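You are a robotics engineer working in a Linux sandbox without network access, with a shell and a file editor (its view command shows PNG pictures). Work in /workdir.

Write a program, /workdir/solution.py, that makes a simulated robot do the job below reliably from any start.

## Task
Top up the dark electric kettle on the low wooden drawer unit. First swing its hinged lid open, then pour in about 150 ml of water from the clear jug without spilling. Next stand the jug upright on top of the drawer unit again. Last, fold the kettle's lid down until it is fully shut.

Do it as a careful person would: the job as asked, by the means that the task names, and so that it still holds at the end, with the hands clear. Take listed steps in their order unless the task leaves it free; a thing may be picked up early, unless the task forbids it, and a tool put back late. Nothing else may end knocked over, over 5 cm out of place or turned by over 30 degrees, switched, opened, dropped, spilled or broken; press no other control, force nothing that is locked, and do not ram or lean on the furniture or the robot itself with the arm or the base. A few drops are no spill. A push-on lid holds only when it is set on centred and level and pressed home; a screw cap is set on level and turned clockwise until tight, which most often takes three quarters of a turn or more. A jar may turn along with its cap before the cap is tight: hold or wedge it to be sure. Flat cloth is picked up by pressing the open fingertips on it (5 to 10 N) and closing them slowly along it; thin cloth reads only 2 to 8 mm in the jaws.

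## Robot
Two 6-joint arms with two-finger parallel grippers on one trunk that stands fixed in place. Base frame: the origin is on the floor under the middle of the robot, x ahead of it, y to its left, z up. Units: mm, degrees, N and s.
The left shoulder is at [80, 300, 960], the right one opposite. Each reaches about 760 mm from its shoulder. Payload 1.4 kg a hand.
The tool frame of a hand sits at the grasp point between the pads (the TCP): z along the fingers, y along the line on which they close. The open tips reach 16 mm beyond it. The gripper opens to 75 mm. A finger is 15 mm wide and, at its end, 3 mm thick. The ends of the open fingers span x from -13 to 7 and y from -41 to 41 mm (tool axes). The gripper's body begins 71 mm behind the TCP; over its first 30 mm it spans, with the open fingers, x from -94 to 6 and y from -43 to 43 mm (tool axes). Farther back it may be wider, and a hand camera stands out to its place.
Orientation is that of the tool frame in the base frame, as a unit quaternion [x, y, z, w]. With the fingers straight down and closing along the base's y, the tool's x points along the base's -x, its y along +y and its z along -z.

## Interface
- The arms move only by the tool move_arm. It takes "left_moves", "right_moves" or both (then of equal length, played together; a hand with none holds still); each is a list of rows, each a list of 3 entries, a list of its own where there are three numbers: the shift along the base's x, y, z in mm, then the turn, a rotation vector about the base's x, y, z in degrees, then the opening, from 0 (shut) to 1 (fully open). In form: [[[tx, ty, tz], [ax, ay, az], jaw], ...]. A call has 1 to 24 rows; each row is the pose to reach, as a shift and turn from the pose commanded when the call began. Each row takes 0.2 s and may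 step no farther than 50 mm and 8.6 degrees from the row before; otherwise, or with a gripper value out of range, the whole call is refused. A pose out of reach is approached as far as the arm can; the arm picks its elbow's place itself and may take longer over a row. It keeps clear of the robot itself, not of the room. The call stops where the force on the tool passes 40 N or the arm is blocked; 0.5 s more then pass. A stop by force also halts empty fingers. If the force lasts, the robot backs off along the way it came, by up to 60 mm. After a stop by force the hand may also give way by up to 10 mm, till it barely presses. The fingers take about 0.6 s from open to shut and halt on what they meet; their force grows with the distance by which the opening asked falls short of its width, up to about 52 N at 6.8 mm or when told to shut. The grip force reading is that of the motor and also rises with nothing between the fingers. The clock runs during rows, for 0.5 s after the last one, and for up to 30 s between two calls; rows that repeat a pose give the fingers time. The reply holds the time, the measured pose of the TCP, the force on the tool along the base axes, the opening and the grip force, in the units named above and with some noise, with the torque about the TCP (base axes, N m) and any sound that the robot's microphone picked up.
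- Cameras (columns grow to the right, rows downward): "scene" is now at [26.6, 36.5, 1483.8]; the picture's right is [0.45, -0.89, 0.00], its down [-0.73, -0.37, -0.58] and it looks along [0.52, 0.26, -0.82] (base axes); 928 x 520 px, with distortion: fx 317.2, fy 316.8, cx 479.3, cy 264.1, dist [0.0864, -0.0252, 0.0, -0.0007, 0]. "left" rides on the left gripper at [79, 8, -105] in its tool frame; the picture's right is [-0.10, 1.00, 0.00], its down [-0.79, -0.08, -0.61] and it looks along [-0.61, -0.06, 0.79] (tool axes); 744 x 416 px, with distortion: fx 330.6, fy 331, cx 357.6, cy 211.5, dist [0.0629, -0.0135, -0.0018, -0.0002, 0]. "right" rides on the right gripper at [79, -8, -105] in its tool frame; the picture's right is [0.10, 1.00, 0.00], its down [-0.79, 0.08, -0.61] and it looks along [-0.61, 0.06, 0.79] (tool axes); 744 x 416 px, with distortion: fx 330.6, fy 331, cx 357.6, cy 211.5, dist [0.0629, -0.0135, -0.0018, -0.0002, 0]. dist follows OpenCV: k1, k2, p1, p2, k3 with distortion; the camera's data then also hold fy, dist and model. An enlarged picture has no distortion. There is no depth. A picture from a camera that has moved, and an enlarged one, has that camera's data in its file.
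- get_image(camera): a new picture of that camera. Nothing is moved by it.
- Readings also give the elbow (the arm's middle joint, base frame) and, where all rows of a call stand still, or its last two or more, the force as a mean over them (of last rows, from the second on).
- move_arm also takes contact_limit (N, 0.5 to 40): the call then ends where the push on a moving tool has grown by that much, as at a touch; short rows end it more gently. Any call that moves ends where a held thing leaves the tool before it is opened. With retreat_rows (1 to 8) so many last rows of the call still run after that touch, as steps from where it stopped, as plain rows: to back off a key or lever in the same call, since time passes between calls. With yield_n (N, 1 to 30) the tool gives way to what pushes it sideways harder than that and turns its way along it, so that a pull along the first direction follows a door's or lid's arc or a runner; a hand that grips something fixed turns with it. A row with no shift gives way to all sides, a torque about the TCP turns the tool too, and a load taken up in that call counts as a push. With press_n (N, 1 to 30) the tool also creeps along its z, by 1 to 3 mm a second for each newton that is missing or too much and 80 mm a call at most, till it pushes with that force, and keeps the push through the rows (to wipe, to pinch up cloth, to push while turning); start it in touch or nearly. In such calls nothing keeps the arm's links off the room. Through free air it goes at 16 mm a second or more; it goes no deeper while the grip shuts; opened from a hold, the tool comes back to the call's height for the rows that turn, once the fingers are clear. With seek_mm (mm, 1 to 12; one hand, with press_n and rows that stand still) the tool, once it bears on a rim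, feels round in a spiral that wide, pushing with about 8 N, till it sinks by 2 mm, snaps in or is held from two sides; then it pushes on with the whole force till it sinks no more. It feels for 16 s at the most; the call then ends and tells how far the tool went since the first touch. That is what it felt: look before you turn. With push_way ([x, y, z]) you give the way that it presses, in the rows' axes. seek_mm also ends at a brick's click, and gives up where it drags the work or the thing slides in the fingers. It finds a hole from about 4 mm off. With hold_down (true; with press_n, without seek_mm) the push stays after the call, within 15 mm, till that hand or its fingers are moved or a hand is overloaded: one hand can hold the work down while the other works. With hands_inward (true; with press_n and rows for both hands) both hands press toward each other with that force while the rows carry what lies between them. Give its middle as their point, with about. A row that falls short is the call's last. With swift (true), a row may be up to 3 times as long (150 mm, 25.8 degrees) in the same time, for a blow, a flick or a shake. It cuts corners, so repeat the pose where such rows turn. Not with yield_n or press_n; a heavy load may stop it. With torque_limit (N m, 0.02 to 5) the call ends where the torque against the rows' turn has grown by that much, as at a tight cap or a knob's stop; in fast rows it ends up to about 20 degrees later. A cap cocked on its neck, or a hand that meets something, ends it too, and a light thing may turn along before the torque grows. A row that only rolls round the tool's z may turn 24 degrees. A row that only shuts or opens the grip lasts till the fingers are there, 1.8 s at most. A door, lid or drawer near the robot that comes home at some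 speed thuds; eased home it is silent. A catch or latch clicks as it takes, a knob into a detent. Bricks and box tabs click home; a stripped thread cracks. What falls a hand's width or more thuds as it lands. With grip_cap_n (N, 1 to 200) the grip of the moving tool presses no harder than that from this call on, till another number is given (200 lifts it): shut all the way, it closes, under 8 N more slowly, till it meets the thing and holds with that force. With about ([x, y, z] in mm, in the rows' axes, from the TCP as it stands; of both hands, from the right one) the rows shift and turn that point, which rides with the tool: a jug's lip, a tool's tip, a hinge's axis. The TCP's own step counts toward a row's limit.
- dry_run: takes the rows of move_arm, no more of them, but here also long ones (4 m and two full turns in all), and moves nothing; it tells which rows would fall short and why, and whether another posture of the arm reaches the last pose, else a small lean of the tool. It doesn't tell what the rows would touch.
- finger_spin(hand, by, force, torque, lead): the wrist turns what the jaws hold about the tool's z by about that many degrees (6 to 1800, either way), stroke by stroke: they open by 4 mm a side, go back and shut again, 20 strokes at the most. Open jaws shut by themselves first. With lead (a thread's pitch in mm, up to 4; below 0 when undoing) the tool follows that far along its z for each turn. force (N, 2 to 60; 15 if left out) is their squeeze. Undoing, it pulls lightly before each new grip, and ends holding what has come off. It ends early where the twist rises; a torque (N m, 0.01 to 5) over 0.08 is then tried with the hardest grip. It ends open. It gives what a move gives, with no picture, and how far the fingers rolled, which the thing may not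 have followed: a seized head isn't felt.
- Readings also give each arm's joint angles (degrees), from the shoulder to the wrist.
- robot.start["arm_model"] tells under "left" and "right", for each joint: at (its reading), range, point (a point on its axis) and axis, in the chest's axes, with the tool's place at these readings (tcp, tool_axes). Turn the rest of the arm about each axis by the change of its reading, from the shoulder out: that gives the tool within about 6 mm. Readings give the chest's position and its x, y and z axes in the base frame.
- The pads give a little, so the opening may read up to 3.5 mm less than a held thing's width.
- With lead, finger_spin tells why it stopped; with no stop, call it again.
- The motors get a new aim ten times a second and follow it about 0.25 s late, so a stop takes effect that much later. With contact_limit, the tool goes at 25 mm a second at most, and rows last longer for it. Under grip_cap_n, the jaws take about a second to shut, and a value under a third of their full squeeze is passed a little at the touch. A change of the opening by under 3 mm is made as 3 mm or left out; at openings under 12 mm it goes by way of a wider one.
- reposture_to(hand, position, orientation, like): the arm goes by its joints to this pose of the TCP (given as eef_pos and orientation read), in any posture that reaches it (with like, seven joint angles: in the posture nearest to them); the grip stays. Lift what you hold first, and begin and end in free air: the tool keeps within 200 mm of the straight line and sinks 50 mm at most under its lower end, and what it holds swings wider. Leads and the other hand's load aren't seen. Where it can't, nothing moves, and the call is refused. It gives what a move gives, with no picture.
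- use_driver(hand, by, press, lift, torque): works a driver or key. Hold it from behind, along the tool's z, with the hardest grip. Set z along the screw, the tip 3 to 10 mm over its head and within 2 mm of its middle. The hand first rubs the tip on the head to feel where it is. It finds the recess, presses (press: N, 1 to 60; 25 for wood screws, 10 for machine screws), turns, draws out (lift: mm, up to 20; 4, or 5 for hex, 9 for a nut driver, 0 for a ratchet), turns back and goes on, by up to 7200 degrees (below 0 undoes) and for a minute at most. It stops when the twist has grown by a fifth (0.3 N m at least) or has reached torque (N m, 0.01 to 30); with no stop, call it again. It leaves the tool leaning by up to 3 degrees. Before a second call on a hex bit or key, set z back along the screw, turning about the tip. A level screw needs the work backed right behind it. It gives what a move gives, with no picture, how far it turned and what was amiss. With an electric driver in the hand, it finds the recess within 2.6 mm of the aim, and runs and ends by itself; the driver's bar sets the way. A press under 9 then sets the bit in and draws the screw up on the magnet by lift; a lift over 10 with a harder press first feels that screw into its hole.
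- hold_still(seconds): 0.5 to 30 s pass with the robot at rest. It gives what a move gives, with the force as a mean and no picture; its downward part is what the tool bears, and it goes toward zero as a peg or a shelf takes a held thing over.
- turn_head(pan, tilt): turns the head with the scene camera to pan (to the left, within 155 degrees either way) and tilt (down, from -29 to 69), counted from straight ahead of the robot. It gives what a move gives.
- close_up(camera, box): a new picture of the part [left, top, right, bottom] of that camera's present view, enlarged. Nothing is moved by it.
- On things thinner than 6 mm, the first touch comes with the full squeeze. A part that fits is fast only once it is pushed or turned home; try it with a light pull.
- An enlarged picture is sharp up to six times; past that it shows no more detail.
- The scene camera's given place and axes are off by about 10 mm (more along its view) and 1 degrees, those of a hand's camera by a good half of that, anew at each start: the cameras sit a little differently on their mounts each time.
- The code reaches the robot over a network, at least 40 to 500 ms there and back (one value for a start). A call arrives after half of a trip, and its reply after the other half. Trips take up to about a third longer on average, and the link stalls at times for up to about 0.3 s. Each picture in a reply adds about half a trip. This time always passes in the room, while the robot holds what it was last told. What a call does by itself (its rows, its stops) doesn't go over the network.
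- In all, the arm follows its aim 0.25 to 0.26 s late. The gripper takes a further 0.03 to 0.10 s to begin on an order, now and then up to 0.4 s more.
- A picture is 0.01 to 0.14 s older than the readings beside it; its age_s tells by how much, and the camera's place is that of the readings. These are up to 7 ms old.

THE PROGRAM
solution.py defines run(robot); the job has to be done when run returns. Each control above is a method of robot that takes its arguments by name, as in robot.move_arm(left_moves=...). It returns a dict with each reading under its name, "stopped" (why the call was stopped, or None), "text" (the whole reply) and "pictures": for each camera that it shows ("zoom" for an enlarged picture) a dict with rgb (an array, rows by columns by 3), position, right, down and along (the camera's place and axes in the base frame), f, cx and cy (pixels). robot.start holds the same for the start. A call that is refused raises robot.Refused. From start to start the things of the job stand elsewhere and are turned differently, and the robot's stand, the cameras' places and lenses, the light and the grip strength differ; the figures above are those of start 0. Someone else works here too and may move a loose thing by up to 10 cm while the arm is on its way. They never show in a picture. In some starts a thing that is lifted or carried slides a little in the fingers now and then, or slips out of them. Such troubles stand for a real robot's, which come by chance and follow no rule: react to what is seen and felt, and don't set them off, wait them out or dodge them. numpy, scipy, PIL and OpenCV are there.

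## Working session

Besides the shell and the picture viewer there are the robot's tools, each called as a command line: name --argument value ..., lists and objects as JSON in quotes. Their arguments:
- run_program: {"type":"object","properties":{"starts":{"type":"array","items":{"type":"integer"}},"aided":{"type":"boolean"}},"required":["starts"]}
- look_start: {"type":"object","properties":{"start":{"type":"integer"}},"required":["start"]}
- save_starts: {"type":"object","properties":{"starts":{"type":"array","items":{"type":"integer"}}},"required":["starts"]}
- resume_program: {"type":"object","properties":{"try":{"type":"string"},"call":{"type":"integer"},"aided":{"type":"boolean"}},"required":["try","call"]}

Start 0 reads:
clock: 0.0
left_eef_pos: [398.0, 299.0, 885.4]
left_orientation: [0.004, 1.0, -0.003, 0.003]
left_force: [-0.3, 0.3, 0.9]
left_ft_torque: [0.01, -0.01, 0.0]
left_width: 75.1
left_grip_force: 0.0
left_joint angles: [0.0, 26.7, 0.0, 93.2, 59.8, 89.6, -0.3]
left_elbow: [199.1, 300.1, 1196.2]
right_eef_pos: [396.6, -303.3, 884.2]
right_orientation: [0.0, 1.0, -0.004, 0.0]
right_force: [-0.5, 0.5, -0.2]
right_ft_torque: [-0.01, 0.01, 0.03]
right_width: 75.1
right_grip_force: 0.0
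right_joint angles: [-0.3, 26.8, 0.0, 93.4, 59.8, 90.4, -0.3]
right_elbow: [198.9, -300.9, 1196.0]
chest position: [-0.1, 0.0, 959.9]
chest axes: [[1.0, 0.0, 0.0], [0.0, 1.0, 0.0], [0.0, 0.0, 1.0]]
head pan, tilt: [26.7, 54.6]
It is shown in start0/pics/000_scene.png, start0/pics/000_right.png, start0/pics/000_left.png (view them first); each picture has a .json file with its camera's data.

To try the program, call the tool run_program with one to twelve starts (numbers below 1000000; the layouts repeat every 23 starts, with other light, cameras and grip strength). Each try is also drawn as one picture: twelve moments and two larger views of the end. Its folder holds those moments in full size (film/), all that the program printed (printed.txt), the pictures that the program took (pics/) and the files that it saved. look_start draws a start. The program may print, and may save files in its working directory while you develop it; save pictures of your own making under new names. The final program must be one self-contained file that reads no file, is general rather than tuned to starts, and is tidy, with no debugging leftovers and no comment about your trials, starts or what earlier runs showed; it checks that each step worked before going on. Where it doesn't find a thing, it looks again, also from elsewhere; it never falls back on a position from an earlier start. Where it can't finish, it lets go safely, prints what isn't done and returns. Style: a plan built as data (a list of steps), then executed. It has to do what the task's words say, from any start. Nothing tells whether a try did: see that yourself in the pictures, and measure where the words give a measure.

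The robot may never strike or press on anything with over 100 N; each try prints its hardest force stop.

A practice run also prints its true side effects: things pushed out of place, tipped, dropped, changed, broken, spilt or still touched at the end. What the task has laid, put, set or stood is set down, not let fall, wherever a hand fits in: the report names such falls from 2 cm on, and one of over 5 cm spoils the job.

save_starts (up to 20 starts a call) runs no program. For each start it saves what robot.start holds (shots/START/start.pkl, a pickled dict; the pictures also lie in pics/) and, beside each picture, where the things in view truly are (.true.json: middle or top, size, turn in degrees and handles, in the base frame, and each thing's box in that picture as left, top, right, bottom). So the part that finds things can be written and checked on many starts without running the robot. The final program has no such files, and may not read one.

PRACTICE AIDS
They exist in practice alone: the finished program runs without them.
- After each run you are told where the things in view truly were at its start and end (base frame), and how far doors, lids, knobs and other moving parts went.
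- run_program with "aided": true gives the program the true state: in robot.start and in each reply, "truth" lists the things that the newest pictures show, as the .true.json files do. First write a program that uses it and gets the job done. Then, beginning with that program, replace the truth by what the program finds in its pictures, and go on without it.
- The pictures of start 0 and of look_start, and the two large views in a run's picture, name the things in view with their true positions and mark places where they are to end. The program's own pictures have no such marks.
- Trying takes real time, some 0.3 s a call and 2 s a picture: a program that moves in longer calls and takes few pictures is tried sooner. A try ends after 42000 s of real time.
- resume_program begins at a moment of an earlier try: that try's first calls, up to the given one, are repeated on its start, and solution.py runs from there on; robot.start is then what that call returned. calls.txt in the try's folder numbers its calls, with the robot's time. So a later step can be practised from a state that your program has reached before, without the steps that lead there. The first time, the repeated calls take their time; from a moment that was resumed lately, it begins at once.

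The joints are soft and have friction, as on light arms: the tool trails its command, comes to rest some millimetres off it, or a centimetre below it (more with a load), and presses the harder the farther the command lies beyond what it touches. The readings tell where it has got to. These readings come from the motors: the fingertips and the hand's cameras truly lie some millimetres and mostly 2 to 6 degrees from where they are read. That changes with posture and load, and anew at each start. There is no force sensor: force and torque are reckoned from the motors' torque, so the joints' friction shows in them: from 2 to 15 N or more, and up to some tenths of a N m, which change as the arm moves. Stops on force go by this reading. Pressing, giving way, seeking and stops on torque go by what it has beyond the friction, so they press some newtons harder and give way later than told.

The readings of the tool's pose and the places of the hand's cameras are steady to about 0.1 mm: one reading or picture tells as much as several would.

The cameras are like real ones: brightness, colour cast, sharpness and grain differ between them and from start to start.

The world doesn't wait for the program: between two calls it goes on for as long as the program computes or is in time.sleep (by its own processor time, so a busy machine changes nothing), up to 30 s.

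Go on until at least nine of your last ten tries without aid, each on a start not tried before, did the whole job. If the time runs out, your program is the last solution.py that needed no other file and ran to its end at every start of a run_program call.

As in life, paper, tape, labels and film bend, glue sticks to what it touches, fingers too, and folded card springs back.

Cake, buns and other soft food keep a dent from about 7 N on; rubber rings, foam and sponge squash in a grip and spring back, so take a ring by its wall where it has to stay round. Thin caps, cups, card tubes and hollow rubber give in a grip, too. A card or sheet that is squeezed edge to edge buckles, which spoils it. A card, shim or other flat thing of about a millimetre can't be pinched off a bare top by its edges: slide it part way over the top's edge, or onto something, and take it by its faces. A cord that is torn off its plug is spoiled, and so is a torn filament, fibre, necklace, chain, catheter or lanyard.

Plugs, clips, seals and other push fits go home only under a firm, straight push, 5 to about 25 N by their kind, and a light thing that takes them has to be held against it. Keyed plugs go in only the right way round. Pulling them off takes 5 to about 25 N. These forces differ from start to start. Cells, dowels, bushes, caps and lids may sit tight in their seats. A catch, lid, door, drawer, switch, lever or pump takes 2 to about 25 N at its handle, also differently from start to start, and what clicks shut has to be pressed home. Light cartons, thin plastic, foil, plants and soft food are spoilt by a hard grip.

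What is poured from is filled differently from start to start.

```bash
cd /workdir; ls -laR . | head -50; cat start0/pics/*.json; nproc; python3 -c "import cv2, scipy, numpy; print(cv2.__version__, scipy.__version__, numpy.__version__)"
```

```text
.:
total 16
drwxr-xr-x  4 agent agent 4096 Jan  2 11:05 .
drwxr-xr-x 22 root  root  4096 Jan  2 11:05 ..
drwxr-xr-x  2 agent agent 4096 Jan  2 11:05 pics
drwxr-xr-x  3 agent agent 4096 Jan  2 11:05 start0

./pics:
total 8
drwxr-xr-x 2 agent agent 4096 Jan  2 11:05 .
drwxr-xr-x 4 agent agent 4096 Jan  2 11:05 ..

./start0:
total 12
drwxr-xr-x 3 agent agent 4096 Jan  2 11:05 .
drwxr-xr-x 4 agent agent 4096 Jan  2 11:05 ..
drwxr-xr-x 2 agent agent 4096 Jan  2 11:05 pics

./start0/pics:
total 1300
drwxr-xr-x 2 agent agent   4096 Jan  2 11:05 .
drwxr-xr-x 3 agent agent   4096 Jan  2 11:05 ..
-rw-r--r-- 1 agent agent    277 Jan  1  1970 000_left.json
-rw-r--r-- 1 agent agent 392029 Jan  1  1970 000_left.png
-rw-r--r-- 1 agent agent    277 Jan  1  1970 000_right.json
-rw-r--r-- 1 agent agent 346732 Jan  1  1970 000_right.png
-rw-r--r-- 1 agent agent    269 Jan  1  1970 000_scene.json
-rw-r--r-- 1 agent agent 565507 Jan  1  1970 000_scene.png
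{"position": [317.9, 308.0, 990.5], "right": [0.1046, 0.9945, -0.0053], "down": [0.7834, -0.0791, 0.6165], "along": [0.6128, -0.0686, -0.7873], "f": 330.6, "cx": 357.6, "cy": 211.5, "fy": 331.0, "dist": [0.0629, -0.0135, -0.0018, -0.0002, 0], "model": "radial", "age_s": 0.047}{"position": [318.3, -309.9, 989.6], "right": [-0.0969, 0.9953, -0.0057], "down": [0.7874, 0.0801, 0.6113], "along": [0.6088, 0.0547, -0.7914], "f": 330.6, "cx": 357.6, "cy": 211.5, "fy": 331.0, "dist": [0.0629, -0.0135, -0.0018, -0.0002, 0], "model": "radial", "age_s": 0.025}{"position": [26.6, 36.5, 1483.8], "right": [0.4497, -0.8932, 0.0], "down": [-0.7284, -0.3667, -0.5788], "along": [0.517, 0.2603, -0.8155], "f": 317.2, "cx": 479.3, "cy": 264.1, "fy": 316.8, "dist": [0.0864, -0.0252, 0.0, -0.0007, 0], "model": "radial", "age_s": 0.032}2
4.12.0 1.16.1 2.3.5
```

View /workdir/start0/pics/000_scene.png

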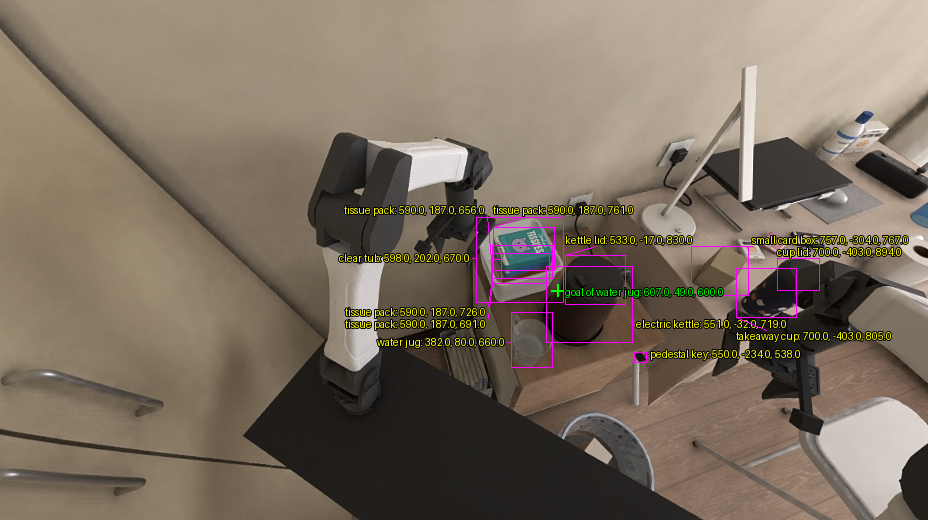

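View /workdir/start0/pics/000_left.png

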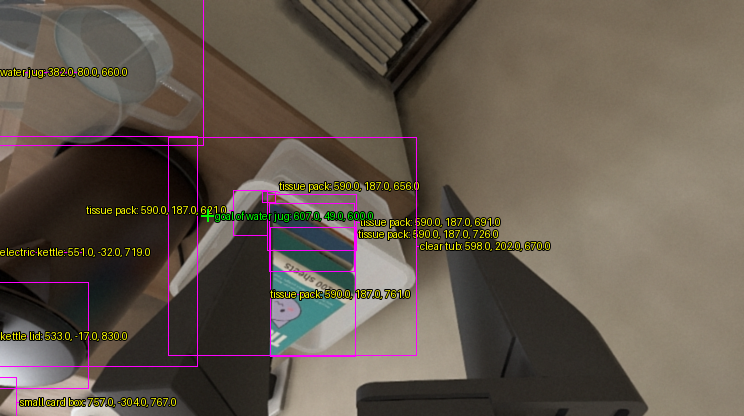

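View /workdir/start0/pics/000_right.png

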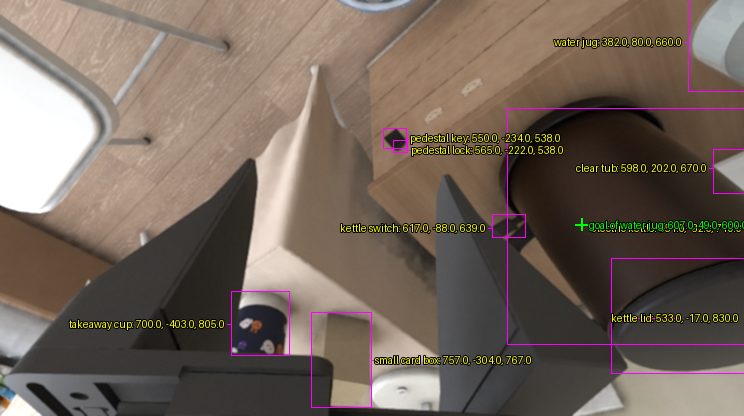

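save_starts --starts '[0,1,2,3,4,5,6,7,8,9,10,11,12,13,14,15,16,17,18,19]'

```text
shots/0: start.pkl, pics/000_scene.true.json, pics/000_right.true.json, pics/000_left.true.json
shots/1: start.pkl, pics/000_scene.true.json, pics/000_right.true.json, pics/000_left.true.json
shots/2: start.pkl, pics/000_scene.true.json, pics/000_right.true.json, pics/000_left.true.json
shots/3: start.pkl, pics/000_scene.true.json, pics/000_right.true.json, pics/000_left.true.json
shots/4: start.pkl, pics/000_scene.true.json, pics/000_right.true.json, pics/000_left.true.json
shots/5: start.pkl, pics/000_scene.true.json, pics/000_right.true.json, pics/000_left.true.json
shots/6: start.pkl, pics/000_scene.true.json, pics/000_right.true.json, pics/000_left.true.json
shots/7: start.pkl, pics/000_scene.true.json, pics/000_right.true.json, pics/000_left.true.json
shots/8: start.pkl, pics/000_scene.true.json, pics/000_right.true.json, pics/000_left.true.json
shots/9: start.pkl, pics/000_scene.true.json, pics/000_right.true.json, pics/000_left.true.json
shots/10: start.pkl, pics/000_scene.true.json, pics/000_right.true.json, pics/000_left.true.json
shots/11: start.pkl, pics/000_scene.true.json, pics/000_right.true.json, pics/000_left.true.json
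shots/12: start.pkl, pics/000_scene.true.json, pics/000_right.true.json, pics/000_left.true.json
shots/13: start.pkl, pics/000_scene.true.json, pics/000_right.true.json, pics/000_left.true.json
shots/14: start.pkl, pics/000_scene.true.json, pics/000_right.true.json, pics/000_left.true.json
shots/15: start.pkl, pics/000_scene.true.json, pics/000_right.true.json, pics/000_left.true.json
shots/16: start.pkl, pics/000_scene.true.json, pics/000_right.true.json, pics/000_left.true.json
shots/17: start.pkl, pics/000_scene.true.json, pics/000_right.true.json, pics/000_left.true.json
shots/18: start.pkl, pics/000_scene.true.json, pics/000_right.true.json, pics/000_left.true.json
shots/19: start.pkl, pics/000_scene.true.json, pics/000_right.true.json, pics/000_left.true.json
```

save_starts --starts '[20,21,22,23,24,25]'

```text
shots/20: start.pkl, pics/000_scene.true.json, pics/000_right.true.json, pics/000_left.true.json
shots/21: start.pkl, pics/000_scene.true.json, pics/000_right.true.json, pics/000_left.true.json
shots/22: start.pkl, pics/000_scene.true.json, pics/000_right.true.json, pics/000_left.true.json
shots/23: start.pkl, pics/000_scene.true.json, pics/000_right.true.json, pics/000_left.true.json
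shots/24: start.pkl, pics/000_scene.true.json, pics/000_right.true.json, pics/000_left.true.json
shots/25: start.pkl, pics/000_scene.true.json, pics/000_right.true.json, pics/000_left.true.json
```

```bash
cd /workdir; ls -R shots/0; cat shots/0/pics/000_scene.true.json; echo; python3 -c "
import pickle
s=pickle.load(open('shots/0/start.pkl','rb'))
for k,v in s.items():
    if k=='pictures':
        for c,p in v.items():
            print(c,{kk:(vv if kk!='rgb' else vv.shape) for kk,vv in p.items()})
    else: print(k,':',v)
"
```

```text
shots/0:
pics
start.pkl

shots/0/pics:
000_left.json
000_left.png
000_left.true.json
000_right.json
000_right.png
000_right.true.json
000_scene.json
000_scene.png
000_scene.true.json
{"time_s": 0.0, "things": [{"name": "kettle lid", "centre": [533.0, -17.0, 830.0], "handles": [[501.0, 10.0, 843.0]], "moves": "turns", "axis": [0.64, 0.77, 0.0], "pivot": [584.0, -60.0, 829.0], "now": -0.0, "shut_open": [0.0, 85.0], "box": [565, 255, 625, 304]}, {"name": "water jug", "centre": [382.0, 80.0, 660.0], "size": [142.0, 98.0, 120.0], "yaw": 54.0, "tilt": 0, "foot_top_z": [600.0, 720.0], "box": [511, 312, 552, 367]}, {"name": "electric kettle", "centre": [551.0, -32.0, 719.0], "size": [224.0, 160.0, 205.0], "yaw": -40.0, "tilt": 0, "foot_top_z": [617.0, 822.0], "handles": [[624.0, -94.0, 737.0]], "box": [546, 266, 632, 342]}, {"name": "pedestal top", "top": [607.0, 49.0, 600.0], "size": [400.0, 400.0], "yaw": -45.0}, {"name": "tissue pack", "centre": [590.0, 187.0, 761.0], "size": [110.0, 150.0, 35.0], "yaw": -137.0, "tilt": 0, "foot_top_z": [744.0, 779.0], "box": [493, 227, 554, 270]}, {"name": "tissue pack", "centre": [590.0, 187.0, 726.0], "size": [110.0, 150.0, 35.0], "yaw": -133.0, "tilt": 0, "foot_top_z": [709.0, 744.0], "box": [492, 245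, 552, 278]}, {"name": "tissue pack", "centre": [590.0, 187.0, 691.0], "size": [110.0, 150.0, 35.0], "yaw": -137.0, "tilt": 0, "foot_top_z": [674.0, 709.0], "box": [492, 253, 549, 283]}, {"name": "tissue pack", "centre": [590.0, 187.0, 656.0], "size": [110.0, 150.0, 35.0], "yaw": -133.0, "tilt": 0, "foot_top_z": [639.0, 674.0], "box": [491, 259, 501, 283]}, {"name": "cup lid", "centre": [700.0, -403.0, 894.0], "size": [92.0, 92.0, 18.0], "yaw": -135.0, "tilt": 0, "foot_top_z": [885.0, 903.0], "box": [777, 258, 819, 290]}, {"name": "clear tub", "centre": [598.0, 202.0, 670.0], "size": [200.0, 200.0, 140.0], "yaw": -135.0, "tilt": 0, "foot_top_z": [600.0, 740.0], "box": [476, 217, 563, 302]}, {"name": "takeaway cup", "centre": [700.0, -403.0, 805.0], "size": [86.0, 84.0, 160.0], "yaw": -135.0, "tilt": 0, "foot_top_z": [725.0, 885.0], "box": [736, 268, 796, 317]}, {"name": "tissue pack", "centre": [590.0, 187.0, 621.0], "size": [110.0, 150.0, 35.0], "yaw": -137.0, "tilt": 0, "foot_top_z": [604.0, 639.0]}, {"name": "small card box", "centre": [757.0, -304.0, 767.0], "size": [60.0, 85.0, 85.0], "yaw": -105.0, "tilt": 0, "foot_top_z": [725.0, 810.0], "box": [691, 246, 748, 295]}, {"name": "pedestal key", "centre": [550.0, -234.0, 538.0], "size": [43.0, 24.0, 4.0], "yaw": -135.0, "tilt": 0, "foot_top_z": [536.0, 540.0], "box": [634, 352, 646, 362]}, {"name": "pedestal lock", "centre": [565.0, -222.0, 538.0], "handles": [[541.0, -244.0, 538.0]], "moves": "turns", "axis": [0.71, 0.71, 0.0], "pivot": [558.0, -227.0, 538.0], "now": 90.0, "shut_open": [0.0, 90.0]}, {"name": "kettle switch", "centre": [617.0, -88.0, 639.0], "handles": [[621.0, -91.0, 643.0]], "moves": "turns", "axis": [0.64, 0.77, 0.0], "pivot": [587.0, -63.0, 639.0], "now": 0.0, "shut_open": [0.0, 14.0]}]}
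stopped : None
text : clock: 0.0
left_eef_pos: [398.0, 299.0, 885.4]
left_orientation: [0.004, 1.0, -0.003, 0.003]
left_force: [-0.3, 0.3, 0.9]
left_ft_torque: [0.01, -0.01, 0.0]
left_width: 75.1
left_grip_force: 0.0
left_joint angles: [0.0, 26.7, 0.0, 93.2, 59.8, 89.6, -0.3]
left_elbow: [199.1, 300.1, 1196.2]
right_eef_pos: [396.6, -303.3, 884.2]
right_orientation: [0.0, 1.0, -0.004, 0.0]
right_force: [-0.5, 0.5, -0.2]
right_ft_torque: [-0.01, 0.01, 0.03]
right_width: 75.1
right_grip_force: 0.0
right_joint angles: [-0.3, 26.8, 0.0, 93.4, 59.8, 90.4, -0.3]
right_elbow: [198.9, -300.9, 1196.0]
chest position: [-0.1, 0.0, 959.9]
chest axes: [[1.0, 0.0, 0.0], [0.0, 1.0, 0.0], [0.0, 0.0, 1.0]]
head pan, tilt: [26.7, 54.6]
clock : 0.0
left_eef_pos : [398.0, 299.0, 885.4]
left_orientation : [0.004, 1.0, -0.003, 0.003]
left_force : [-0.3, 0.3, 0.9]
left_ft_torque : [0.01, -0.01, 0.0]
left_width : 75.1
left_grip_force : 0.0
left_joint angles : [0.0, 26.7, 0.0, 93.2, 59.8, 89.6, -0.3]
left_elbow : [199.1, 300.1, 1196.2]
right_eef_pos : [396.6, -303.3, 884.2]
right_orientation : [0.0, 1.0, -0.004, 0.0]
right_force : [-0.5, 0.5, -0.2]
right_ft_torque : [-0.01, 0.01, 0.03]
right_width : 75.1
right_grip_force : 0.0
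right_joint angles : [-0.3, 26.8, 0.0, 93.4, 59.8, 90.4, -0.3]
right_elbow : [198.9, -300.9, 1196.0]
chest position : [-0.1, 0.0, 959.9]
chest axes : [[1.0, 0.0, 0.0], [0.0, 1.0, 0.0], [0.0, 0.0, 1.0]]
head pan, tilt : [26.7, 54.6]
scene {'position': array([  26.6,   36.5, 1483.8]), 'right': array([ 0.4497, -0.8932,  0.    ]), 'down': array([-0.7284, -0.3667, -0.5788]), 'along': array([ 0.517 ,  0.2603, -0.8155]), 'f': 317.2, 'cx': 479.3, 'cy': 264.1, 'fy': 316.8, 'dist': array([ 0.0864, -0.0252,  0.    , -0.0007,  0.    ]), 'model': 'radial', 'age_s': 0.032, 'rgb': (520, 928, 3)}
right {'position': array([ 318.3, -309.9,  989.6]), 'right': array([-0.0969,  0.9953, -0.0057]), 'down': array([0.7874, 0.0801, 0.6113]), 'along': array([ 0.6088,  0.0547, -0.7914]), 'f': 330.6, 'cx': 357.6, 'cy': 211.5, 'fy': 331.0, 'dist': array([ 0.0629, -0.0135, -0.0018, -0.0002,  0.    ]), 'model': 'radial', 'age_s': 0.025, 'rgb': (416, 744, 3)}
left {'position': array([317.9, 308. , 990.5]), 'right': array([ 0.1046,  0.9945, -0.0053]), 'down': array([ 0.7834, -0.0791,  0.6165]), 'along': array([ 0.6128, -0.0686, -0.7873]), 'f': 330.6, 'cx': 357.6, 'cy': 211.5, 'fy': 331.0, 'dist': array([ 0.0629, -0.0135, -0.0018, -0.0002,  0.    ]), 'model': 'radial', 'age_s': 0.047, 'rgb': (416, 744, 3)}
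arm_model : {'left': {'at': [0.03, 26.68, 0.0, 93.21, 59.82, 89.61, -0.34], 'range': [[-148.0, 173.0], [-88.0, 118.0], [0.0, 0.0], [2.0, 175.0], [-88.0, 88.0], [2.0, 178.0], [-118.0, 118.0]], 'point': [[60.0, 300.0, -40.9], [80.0, 300.0, 0.0], [80.0, 300.0, 0.0], [198.5, 299.9, 235.9], [440.8, 299.8, 165.8], [480.7, 299.8, 92.0], [441.4, 299.5, 56.5]], 'axis': [[0.0, 0.0, -1.0], [0.0006, 1.0, 0.0], [0.0, 0.0, 0.0], [0.0006, 1.0, 0.0], [0.0006, 1.0, 0.0], [1.0, -0.0006, 0.0051], [-0.005, 0.0068, 1.0]], 'slides': [False, False, False, False, False, False, False], 'tcp': [398.1, 298.9, -74.7], 'tool_axes': [[-1.0, 0.0065, -0.0051], [0.0065, 1.0, -0.0067], [0.005, -0.0068, -1.0]]}, 'right': {'at': [-0.34, 26.77, 0.0, 93.4, 59.84, 90.38, -0.32], 'range': [[-148.0, 173.0], [-88.0, 118.0], [0.0, 0.0], [2.0, 175.0], [-88.0, 88.0], [2.0, 178.0], [-118.0, 118.0]], 'point': [[60.0, -300.0, -40.9], [80.0, -300.1, 0.0], [80.0, -300.1, 0.0], [198.9, -300.8, 235.7], [440.9, -302.3, 164.4], [480.4, -302.5, 90.4], [440.9, -302.5, 55.1]], 'axis': [[0.0, 0.0, 1.0], [0.006, 1.0, 0.0], [0.0, 0.0, 0.0], [0.006, 1.0, 0.0], [0.006, 1.0, 0.0], [-1.0, 0.006, 0.0002], [-0.0002, -0.0067, -1.0]], 'slides': [False, False, False, False, False, False, False], 'tcp': [396.8, -303.4, -75.8], 'tool_axes': [[-1.0, 0.0004, 0.0002], [0.0004, 1.0, -0.0067], [-0.0002, -0.0067, -1.0]]}}
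```

```bash
cd /workdir; cat > tab.py <<'E'
import json,pickle,glob,numpy as np
for s in range(26):
    T={}
    for c in ['scene','left','right']:
        for t in json.load(open(f'shots/{s}/pics/000_{c}.true.json'))['things']:
            T.setdefault(t['name'],t)
    st=pickle.load(open(f'shots/{s}/start.pkl','rb'))
    k=T.get('electric kettle',{});j=T.get('water jug',{});l=T.get('kettle lid',{});p=T.get('pedestal top',{})
    print(s,'K',k.get('centre'),k.get('size'),k.get('yaw'),'| L',l.get('centre'),l.get('handles'),l.get('pivot'),l.get('shut_open'))
    print('   J',j.get('centre'),j.get('size'),j.get('yaw'),'| P',p.get('top'),p.get('size'),p.get('yaw'),'head',st['head pan, tilt'], st['left_eef_pos'],st['right_eef_pos'],st['chest position'])
    print('   ',[(n,t.get('centre')) for n,t in T.items() if n not in('electric kettle','water jug','kettle lid','pedestal top','kettle switch','pedestal lock','pedestal key')])
E
python3 tab.py
python3 -c "
from PIL import Image
import numpy as np
for g in range(3):
    W=Image.new('RGB',(928*2,520*4))
    for i in range(8):
        s=g*8+i
        W.paste(Image.open(f'shots/{s}/pics/000_scene.png'),((i%2)*928,(i//2)*520))
    W.save(f'pics/m{g}.png')
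"
```

```text
0 K [551.0, -32.0, 719.0] [224.0, 160.0, 205.0] -40.0 | L [533.0, -17.0, 830.0] [[501.0, 10.0, 843.0]] [584.0, -60.0, 829.0] [0.0, 85.0]
   J [382.0, 80.0, 660.0] [142.0, 98.0, 120.0] 54.0 | P [607.0, 49.0, 600.0] [400.0, 400.0] -45.0 head [26.7, 54.6] [398.0, 299.0, 885.4] [396.6, -303.3, 884.2] [-0.1, 0.0, 959.9]
    [('tissue pack', [590.0, 187.0, 761.0]), ('cup lid', [700.0, -403.0, 894.0]), ('clear tub', [598.0, 202.0, 670.0]), ('takeaway cup', [700.0, -403.0, 805.0]), ('small card box', [757.0, -304.0, 767.0])]
1 K [621.0, -32.0, 719.0] [224.0, 160.0, 205.0] -40.0 | L [603.0, -17.0, 830.0] [[572.0, 10.0, 843.0]] [655.0, -60.0, 829.0] [0.0, 85.0]
   J [459.0, 77.0, 660.0] [142.0, 98.0, 120.0] -139.0 | P None None None head [14.3, 50.8] [398.0, 298.1, 885.8] [397.2, -301.7, 884.4] [0.1, -0.1, 960.1]
    [('tissue pack', [661.0, 187.0, 761.0]), ('clear tub', [668.0, 202.0, 670.0]), ('cup lid', [771.0, -403.0, 894.0]), ('takeaway cup', [771.0, -403.0, 805.0]), ('small card box', [827.0, -304.0, 767.0]), ('kettle base', [605.0, -18.0, 611.0])]
2 K [551.0, -32.0, 719.0] [224.0, 160.0, 205.0] -40.0 | L [533.0, -17.0, 830.0] [[501.0, 10.0, 843.0]] [584.0, -60.0, 829.0] [0.0, 85.0]
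   J [401.0, 107.0, 660.0] [142.0, 98.0, 120.0] 44.0 | P [607.0, 49.0, 600.0] [400.0, 400.0] -45.0 head [-14.1, 65.8] [397.8, 299.5, 885.6] [393.9, -300.1, 884.7] [-0.0, -0.1, 960.0]
    [('tissue pack', [590.0, 187.0, 761.0]), ('clear tub', [598.0, 202.0, 670.0]), ('cup lid', [700.0, -403.0, 894.0]), ('takeaway cup', [700.0, -403.0, 805.0]), ('small card box', [757.0, -304.0, 767.0])]
3 K [551.0, -32.0, 719.0] [224.0, 160.0, 205.0] -40.0 | L [533.0, -17.0, 830.0] [[501.0, 10.0, 843.0]] [584.0, -60.0, 829.0] [0.0, 85.0]
   J [367.0, 57.0, 660.0] [142.0, 98.0, 120.0] -127.0 | P [607.0, 49.0, 600.0] [400.0, 400.0] -45.0 head [-6.1, 55.5] [397.8, 298.5, 885.3] [397.1, -297.6, 884.5] [0.0, -0.0, 960.1]
    [('tissue pack', [590.0, 187.0, 761.0]), ('cup lid', [700.0, -403.0, 894.0]), ('clear tub', [598.0, 202.0, 670.0]), ('takeaway cup', [700.0, -403.0, 805.0]), ('small card box', [757.0, -304.0, 767.0])]
4 K [551.0, -32.0, 719.0] [224.0, 160.0, 205.0] -40.0 | L [533.0, -17.0, 830.0] [[501.0, 10.0, 843.0]] [584.0, -60.0, 829.0] [0.0, 85.0]
   J [403.0, 97.0, 660.0] [142.0, 98.0, 120.0] 57.0 | P None None None head [1.1, 58.0] [395.7, 301.0, 885.3] [397.2, -300.6, 883.1] [0.1, 0.0, 960.1]
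    [('tissue pack', [590.0, 187.0, 761.0]), ('clear tub', [598.0, 202.0, 670.0]), ('takeaway cup', [700.0, -403.0, 805.0]), ('small card box', [757.0, -304.0, 767.0]), ('kettle base', [534.0, -18.0, 611.0])]
5 K [551.0, -32.0, 719.0] [224.0, 160.0, 205.0] -40.0 | L [533.0, -17.0, 830.0] [[501.0, 10.0, 843.0]] [584.0, -60.0, 829.0] [0.0, 85.0]
   J [425.0, 110.0, 660.0] [142.0, 98.0, 120.0] -136.0 | P [607.0, 49.0, 600.0] [400.0, 400.0] -45.0 head [-12.0, 57.1] [397.5, 300.7, 885.6] [399.3, -299.2, 884.7] [-0.1, 0.1, 960.0]
    [('tissue pack', [590.0, 187.0, 761.0]), ('cup lid', [700.0, -403.0, 894.0]), ('clear tub', [598.0, 202.0, 670.0]), ('takeaway cup', [700.0, -403.0, 805.0]), ('small card box', [757.0, -304.0, 767.0]), ('kettle base', [534.0, -18.0, 611.0])]
6 K [551.0, -32.0, 719.0] [224.0, 160.0, 205.0] -40.0 | L [533.0, -17.0, 830.0] [[501.0, 10.0, 843.0]] [584.0, -60.0, 829.0] [0.0, 85.0]
   J [382.0, 71.0, 660.0] [142.0, 98.0, 120.0] -144.0 | P [607.0, 49.0, 600.0] [400.0, 400.0] -45.0 head [20.6, 68.2] [397.0, 299.9, 885.8] [397.6, -299.9, 884.6] [-0.2, 0.1, 960.0]
    [('tissue pack', [590.0, 187.0, 761.0]), ('clear tub', [598.0, 202.0, 670.0]), ('takeaway cup', [700.0, -403.0, 805.0]), ('small card box', [757.0, -304.0, 767.0]), ('kettle base', [534.0, -18.0, 611.0])]
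7 K [586.0, 4.0, 719.0] [224.0, 160.0, 205.0] -40.0 | L [568.0, 19.0, 830.0] [[536.0, 45.0, 843.0]] [620.0, -25.0, 829.0] [0.0, 85.0]
   J [431.0, 117.0, 660.0] [142.0, 98.0, 120.0] 40.0 | P None None None head [-2.3, 56.5] [396.6, 300.6, 885.0] [398.9, -299.8, 884.6] [-0.1, -0.0, 959.9]
    [('tissue pack', [626.0, 223.0, 761.0]), ('clear tub', [633.0, 237.0, 670.0]), ('cup lid', [735.0, -368.0, 894.0]), ('takeaway cup', [735.0, -368.0, 805.0]), ('small card box', [792.0, -269.0, 767.0]), ('kettle base', [569.0, 18.0, 611.0])]
8 K [551.0, -32.0, 719.0] [224.0, 160.0, 205.0] -40.0 | L [533.0, -17.0, 830.0] [[501.0, 10.0, 843.0]] [584.0, -60.0, 829.0] [0.0, 85.0]
   J [413.0, 112.0, 660.0] [142.0, 98.0, 120.0] -139.0 | P [607.0, 49.0, 600.0] [400.0, 400.0] -45.0 head [13.5, 68.3] [395.9, 299.8, 885.6] [396.4, -301.4, 884.2] [0.0, -0.0, 960.1]
    [('tissue pack', [590.0, 187.0, 761.0]), ('cup lid', [700.0, -403.0, 894.0]), ('clear tub', [598.0, 202.0, 670.0]), ('takeaway cup', [700.0, -403.0, 805.0]), ('small card box', [757.0, -304.0, 767.0])]
9 K [551.0, -32.0, 719.0] [224.0, 160.0, 205.0] -40.0 | L [533.0, -17.0, 830.0] [[501.0, 10.0, 843.0]] [584.0, -60.0, 829.0] [0.0, 85.0]
   J [397.0, 99.0, 660.0] [142.0, 98.0, 120.0] -142.0 | P [607.0, 49.0, 600.0] [400.0, 400.0] -45.0 head [4.1, 57.2] [397.4, 299.3, 885.0] [396.9, -302.9, 884.4] [0.1, 0.1, 959.9]
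    [('tissue pack', [590.0, 187.0, 761.0]), ('cup lid', [700.0, -403.0, 894.0]), ('clear tub', [598.0, 202.0, 670.0]), ('takeaway cup', [700.0, -403.0, 805.0]), ('small card box', [757.0, -304.0, 767.0])]
10 K [551.0, -32.0, 719.0] [224.0, 160.0, 205.0] -40.0 | L [533.0, -17.0, 830.0] [[501.0, 10.0, 843.0]] [584.0, -60.0, 829.0] [0.0, 85.0]
   J [369.0, 54.0, 660.0] [142.0, 98.0, 120.0] 39.0 | P [607.0, 49.0, 600.0] [400.0, 400.0] -45.0 head [21.7, 60.7] [399.4, 301.9, 885.6] [398.2, -299.3, 884.5] [0.1, -0.0, 959.9]
    [('tissue pack', [590.0, 187.0, 761.0]), ('cup lid', [700.0, -403.0, 894.0]), ('clear tub', [598.0, 202.0, 670.0]), ('takeaway cup', [700.0, -403.0, 805.0]), ('small card box', [757.0, -304.0, 767.0])]
11 K [551.0, -32.0, 719.0] [224.0, 160.0, 205.0] -40.0 | L [533.0, -17.0, 830.0] [[501.0, 10.0, 843.0]] [584.0, -60.0, 829.0] [0.0, 85.0]
   J [390.0, 94.0, 660.0] [142.0, 98.0, 120.0] 46.0 | P [607.0, 49.0, 600.0] [400.0, 400.0] -45.0 head [11.6, 61.9] [396.2, 298.9, 885.3] [397.3, -303.5, 884.7] [-0.0, 0.0, 960.1]
    [('tissue pack', [590.0, 187.0, 761.0]), ('cup lid', [700.0, -403.0, 894.0]), ('clear tub', [598.0, 202.0, 670.0]), ('takeaway cup', [700.0, -403.0, 805.0]), ('small card box', [757.0, -304.0, 767.0])]
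12 K [551.0, -32.0, 719.0] [224.0, 160.0, 205.0] -40.0 | L [533.0, -17.0, 830.0] [[501.0, 10.0, 843.0]] [584.0, -60.0, 829.0] [0.0, 85.0]
   J [422.0, 113.0, 660.0] [142.0, 98.0, 120.0] 47.0 | P [607.0, 49.0, 600.0] [400.0, 400.0] -45.0 head [-13.6, 56.4] [398.3, 298.0, 884.6] [396.1, -301.6, 884.2] [-0.0, -0.0, 960.0]
    [('tissue pack', [590.0, 187.0, 761.0]), ('cup lid', [700.0, -403.0, 894.0]), ('clear tub', [598.0, 202.0, 670.0]), ('takeaway cup', [700.0, -403.0, 805.0]), ('small card box', [757.0, -304.0, 767.0])]
13 K [551.0, -32.0, 719.0] [224.0, 160.0, 205.0] -40.0 | L [533.0, -17.0, 830.0] [[501.0, 10.0, 843.0]] [584.0, -60.0, 829.0] [0.0, 85.0]
   J [417.0, 96.0, 660.0] [142.0, 98.0, 120.0] 48.0 | P None None None head [-16.6, 50.9] [397.7, 303.4, 885.5] [397.8, -297.0, 884.4] [-0.0, -0.1, 960.0]
    [('tissue pack', [590.0, 187.0, 761.0]), ('clear tub', [598.0, 202.0, 670.0]), ('takeaway cup', [700.0, -403.0, 805.0]), ('small card box', [757.0, -304.0, 767.0]), ('kettle base', [534.0, -18.0, 611.0])]
14 K [551.0, -32.0, 719.0] [224.0, 160.0, 205.0] -40.0 | L [533.0, -17.0, 830.0] [[501.0, 10.0, 843.0]] [584.0, -60.0, 829.0] [0.0, 85.0]
   J [386.0, 78.0, 660.0] [142.0, 98.0, 120.0] -128.0 | P [607.0, 49.0, 600.0] [400.0, 400.0] -45.0 head [0.4, 67.1] [393.1, 296.9, 890.2] [397.4, -296.6, 884.3] [-0.1, 0.1, 959.9]
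    [('tissue pack', [590.0, 187.0, 761.0]), ('cup lid', [700.0, -403.0, 894.0]), ('clear tub', [598.0, 202.0, 670.0]), ('takeaway cup', [700.0, -403.0, 805.0]), ('small card box', [757.0, -304.0, 767.0])]
15 K [551.0, -32.0, 719.0] [224.0, 160.0, 205.0] -40.0 | L [533.0, -17.0, 830.0] [[501.0, 10.0, 843.0]] [584.0, -60.0, 829.0] [0.0, 85.0]
   J [357.0, 42.0, 660.0] [142.0, 98.0, 120.0] 45.0 | P [607.0, 49.0, 600.0] [400.0, 400.0] -45.0 head [12.0, 66.0] [398.5, 300.2, 885.7] [398.0, -300.4, 884.7] [-0.0, -0.1, 960.0]
    [('tissue pack', [590.0, 187.0, 761.0]), ('cup lid', [700.0, -403.0, 894.0]), ('clear tub', [598.0, 202.0, 670.0]), ('takeaway cup', [700.0, -403.0, 805.0]), ('small card box', [757.0, -304.0, 767.0]), ('kettle base', [534.0, -18.0, 611.0])]
16 K [551.0, -32.0, 719.0] [224.0, 160.0, 205.0] -40.0 | L [533.0, -17.0, 830.0] [[501.0, 10.0, 843.0]] [584.0, -60.0, 829.0] [0.0, 85.0]
   J [354.0, 45.0, 660.0] [142.0, 98.0, 120.0] -134.0 | P [607.0, 49.0, 600.0] [400.0, 400.0] -45.0 head [17.5, 56.4] [396.9, 297.1, 885.4] [397.3, -297.0, 884.2] [-0.1, -0.0, 960.0]
    [('tissue pack', [590.0, 187.0, 761.0]), ('cup lid', [700.0, -403.0, 894.0]), ('clear tub', [598.0, 202.0, 670.0]), ('takeaway cup', [700.0, -403.0, 805.0]), ('small card box', [757.0, -304.0, 767.0])]
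17 K [586.0, 4.0, 719.0] [224.0, 160.0, 205.0] -40.0 | L [568.0, 19.0, 830.0] [[536.0, 45.0, 843.0]] [620.0, -25.0, 829.0] [0.0, 85.0]
   J [420.0, 109.0, 660.0] [142.0, 98.0, 120.0] -145.0 | P [643.0, 84.0, 600.0] [400.0, 400.0] -45.0 head [-16.4, 66.3] [398.2, 300.7, 885.7] [397.3, -299.6, 884.1] [-0.1, -0.2, 960.0]
    [('tissue pack', [626.0, 223.0, 761.0]), ('clear tub', [633.0, 237.0, 670.0]), ('cup lid', [735.0, -368.0, 894.0]), ('takeaway cup', [735.0, -368.0, 805.0]), ('small card box', [792.0, -269.0, 767.0]), ('kettle base', [569.0, 18.0, 611.0])]
18 K [551.0, -32.0, 719.0] [224.0, 160.0, 205.0] -40.0 | L [533.0, -17.0, 830.0] [[501.0, 10.0, 843.0]] [584.0, -60.0, 829.0] [0.0, 85.0]
   J [383.0, 76.0, 660.0] [142.0, 98.0, 120.0] -143.0 | P None None None head [-0.9, 58.9] [398.9, 302.8, 887.2] [394.0, -300.7, 885.2] [0.1, -0.1, 959.9]
    [('tissue pack', [590.0, 187.0, 761.0]), ('cup lid', [700.0, -403.0, 894.0]), ('clear tub', [598.0, 202.0, 670.0]), ('takeaway cup', [700.0, -403.0, 805.0]), ('small card box', [757.0, -304.0, 767.0]), ('kettle base', [534.0, -18.0, 611.0])]
19 K [621.0, -32.0, 719.0] [224.0, 160.0, 205.0] -40.0 | L [603.0, -17.0, 830.0] [[572.0, 10.0, 843.0]] [655.0, -60.0, 829.0] [0.0, 85.0]
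   J [441.0, 64.0, 660.0] [142.0, 98.0, 120.0] -136.0 | P [678.0, 49.0, 600.0] [400.0, 400.0] -45.0 head [14.8, 48.5] [394.5, 303.5, 889.7] [396.8, -302.9, 884.3] [0.1, 0.0, 960.1]
    [('tissue pack', [661.0, 187.0, 761.0]), ('clear tub', [668.0, 202.0, 670.0]), ('cup lid', [771.0, -403.0, 894.0]), ('takeaway cup', [771.0, -403.0, 805.0]), ('small card box', [827.0, -304.0, 767.0]), ('kettle base', [605.0, -18.0, 611.0])]
20 K [621.0, -32.0, 719.0] [224.0, 160.0, 205.0] -40.0 | L [603.0, -17.0, 830.0] [[572.0, 10.0, 843.0]] [655.0, -60.0, 829.0] [0.0, 85.0]
   J [490.0, 105.0, 660.0] [142.0, 98.0, 120.0] -129.0 | P None None None head [-4.7, 49.3] [399.4, 300.9, 884.9] [398.8, -299.2, 884.5] [0.1, 0.1, 960.1]
    [('tissue pack', [661.0, 187.0, 761.0]), ('clear tub', [668.0, 202.0, 670.0]), ('cup lid', [771.0, -403.0, 894.0]), ('takeaway cup', [771.0, -403.0, 805.0]), ('small card box', [827.0, -304.0, 767.0]), ('kettle base', [605.0, -18.0, 611.0])]
21 K [551.0, -32.0, 719.0] [224.0, 160.0, 205.0] -40.0 | L [533.0, -17.0, 830.0] [[501.0, 10.0, 843.0]] [584.0, -60.0, 829.0] [0.0, 85.0]
   J [378.0, 65.0, 660.0] [142.0, 98.0, 120.0] 47.0 | P [607.0, 49.0, 600.0] [400.0, 400.0] -45.0 head [-10.4, 53.2] [398.0, 299.6, 884.9] [396.2, -297.5, 884.2] [0.1, -0.1, 960.0]
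    [('tissue pack', [590.0, 187.0, 761.0]), ('clear tub', [598.0, 202.0, 670.0]), ('cup lid', [700.0, -403.0, 894.0]), ('takeaway cup', [700.0, -403.0, 805.0]), ('small card box', [757.0, -304.0, 767.0])]
22 K [551.0, -32.0, 719.0] [224.0, 160.0, 205.0] -40.0 | L [533.0, -17.0, 830.0] [[501.0, 10.0, 843.0]] [584.0, -60.0, 829.0] [0.0, 85.0]
   J [414.0, 96.0, 660.0] [142.0, 98.0, 120.0] -134.0 | P [607.0, 49.0, 600.0] [400.0, 400.0] -45.0 head [-1.6, 54.7] [396.9, 301.7, 885.4] [397.7, -299.8, 884.3] [-0.0, -0.0, 960.0]
    [('tissue pack', [590.0, 187.0, 761.0]), ('clear tub', [598.0, 202.0, 670.0]), ('takeaway cup', [700.0, -403.0, 805.0]), ('small card box', [757.0, -304.0, 767.0]), ('kettle base', [534.0, -18.0, 611.0])]
23 K [551.0, -32.0, 719.0] [224.0, 160.0, 205.0] -40.0 | L [533.0, -17.0, 830.0] [[501.0, 10.0, 843.0]] [584.0, -60.0, 829.0] [0.0, 85.0]
   J [382.0, 80.0, 660.0] [142.0, 98.0, 120.0] 55.0 | P None None None head [1.2, 62.1] [397.8, 299.4, 884.5] [396.7, -300.8, 884.1] [0.1, 0.0, 960.1]
    [('tissue pack', [590.0, 187.0, 761.0]), ('cup lid', [700.0, -403.0, 894.0]), ('clear tub', [598.0, 202.0, 670.0]), ('takeaway cup', [700.0, -403.0, 805.0]), ('small card box', [757.0, -304.0, 767.0]), ('kettle base', [534.0, -18.0, 611.0])]
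24 K [621.0, -32.0, 719.0] [224.0, 160.0, 205.0] -40.0 | L [603.0, -17.0, 830.0] [[572.0, 10.0, 843.0]] [655.0, -60.0, 829.0] [0.0, 85.0]
   J [459.0, 77.0, 660.0] [142.0, 98.0, 120.0] -139.0 | P None None None head [-23.9, 50.7] [398.3, 299.8, 885.7] [397.1, -301.7, 884.4] [-0.0, 0.1, 959.9]
    [('tissue pack', [661.0, 187.0, 761.0]), ('clear tub', [668.0, 202.0, 670.0]), ('cup lid', [771.0, -403.0, 894.0]), ('takeaway cup', [771.0, -403.0, 805.0]), ('small card box', [827.0, -304.0, 767.0]), ('kettle base', [605.0, -18.0, 611.0])]
25 K [551.0, -32.0, 719.0] [224.0, 160.0, 205.0] -40.0 | L [533.0, -17.0, 830.0] [[501.0, 10.0, 843.0]] [584.0, -60.0, 829.0] [0.0, 85.0]
   J [401.0, 107.0, 660.0] [142.0, 98.0, 120.0] 44.0 | P [607.0, 49.0, 600.0] [400.0, 400.0] -45.0 head [5.2, 50.4] [397.9, 302.8, 886.7] [394.3, -298.0, 885.2] [-0.1, 0.0, 959.9]
    [('tissue pack', [590.0, 187.0, 761.0]), ('cup lid', [700.0, -403.0, 894.0]), ('clear tub', [598.0, 202.0, 670.0]), ('takeaway cup', [700.0, -403.0, 805.0]), ('small card box', [757.0, -304.0, 767.0])]
```

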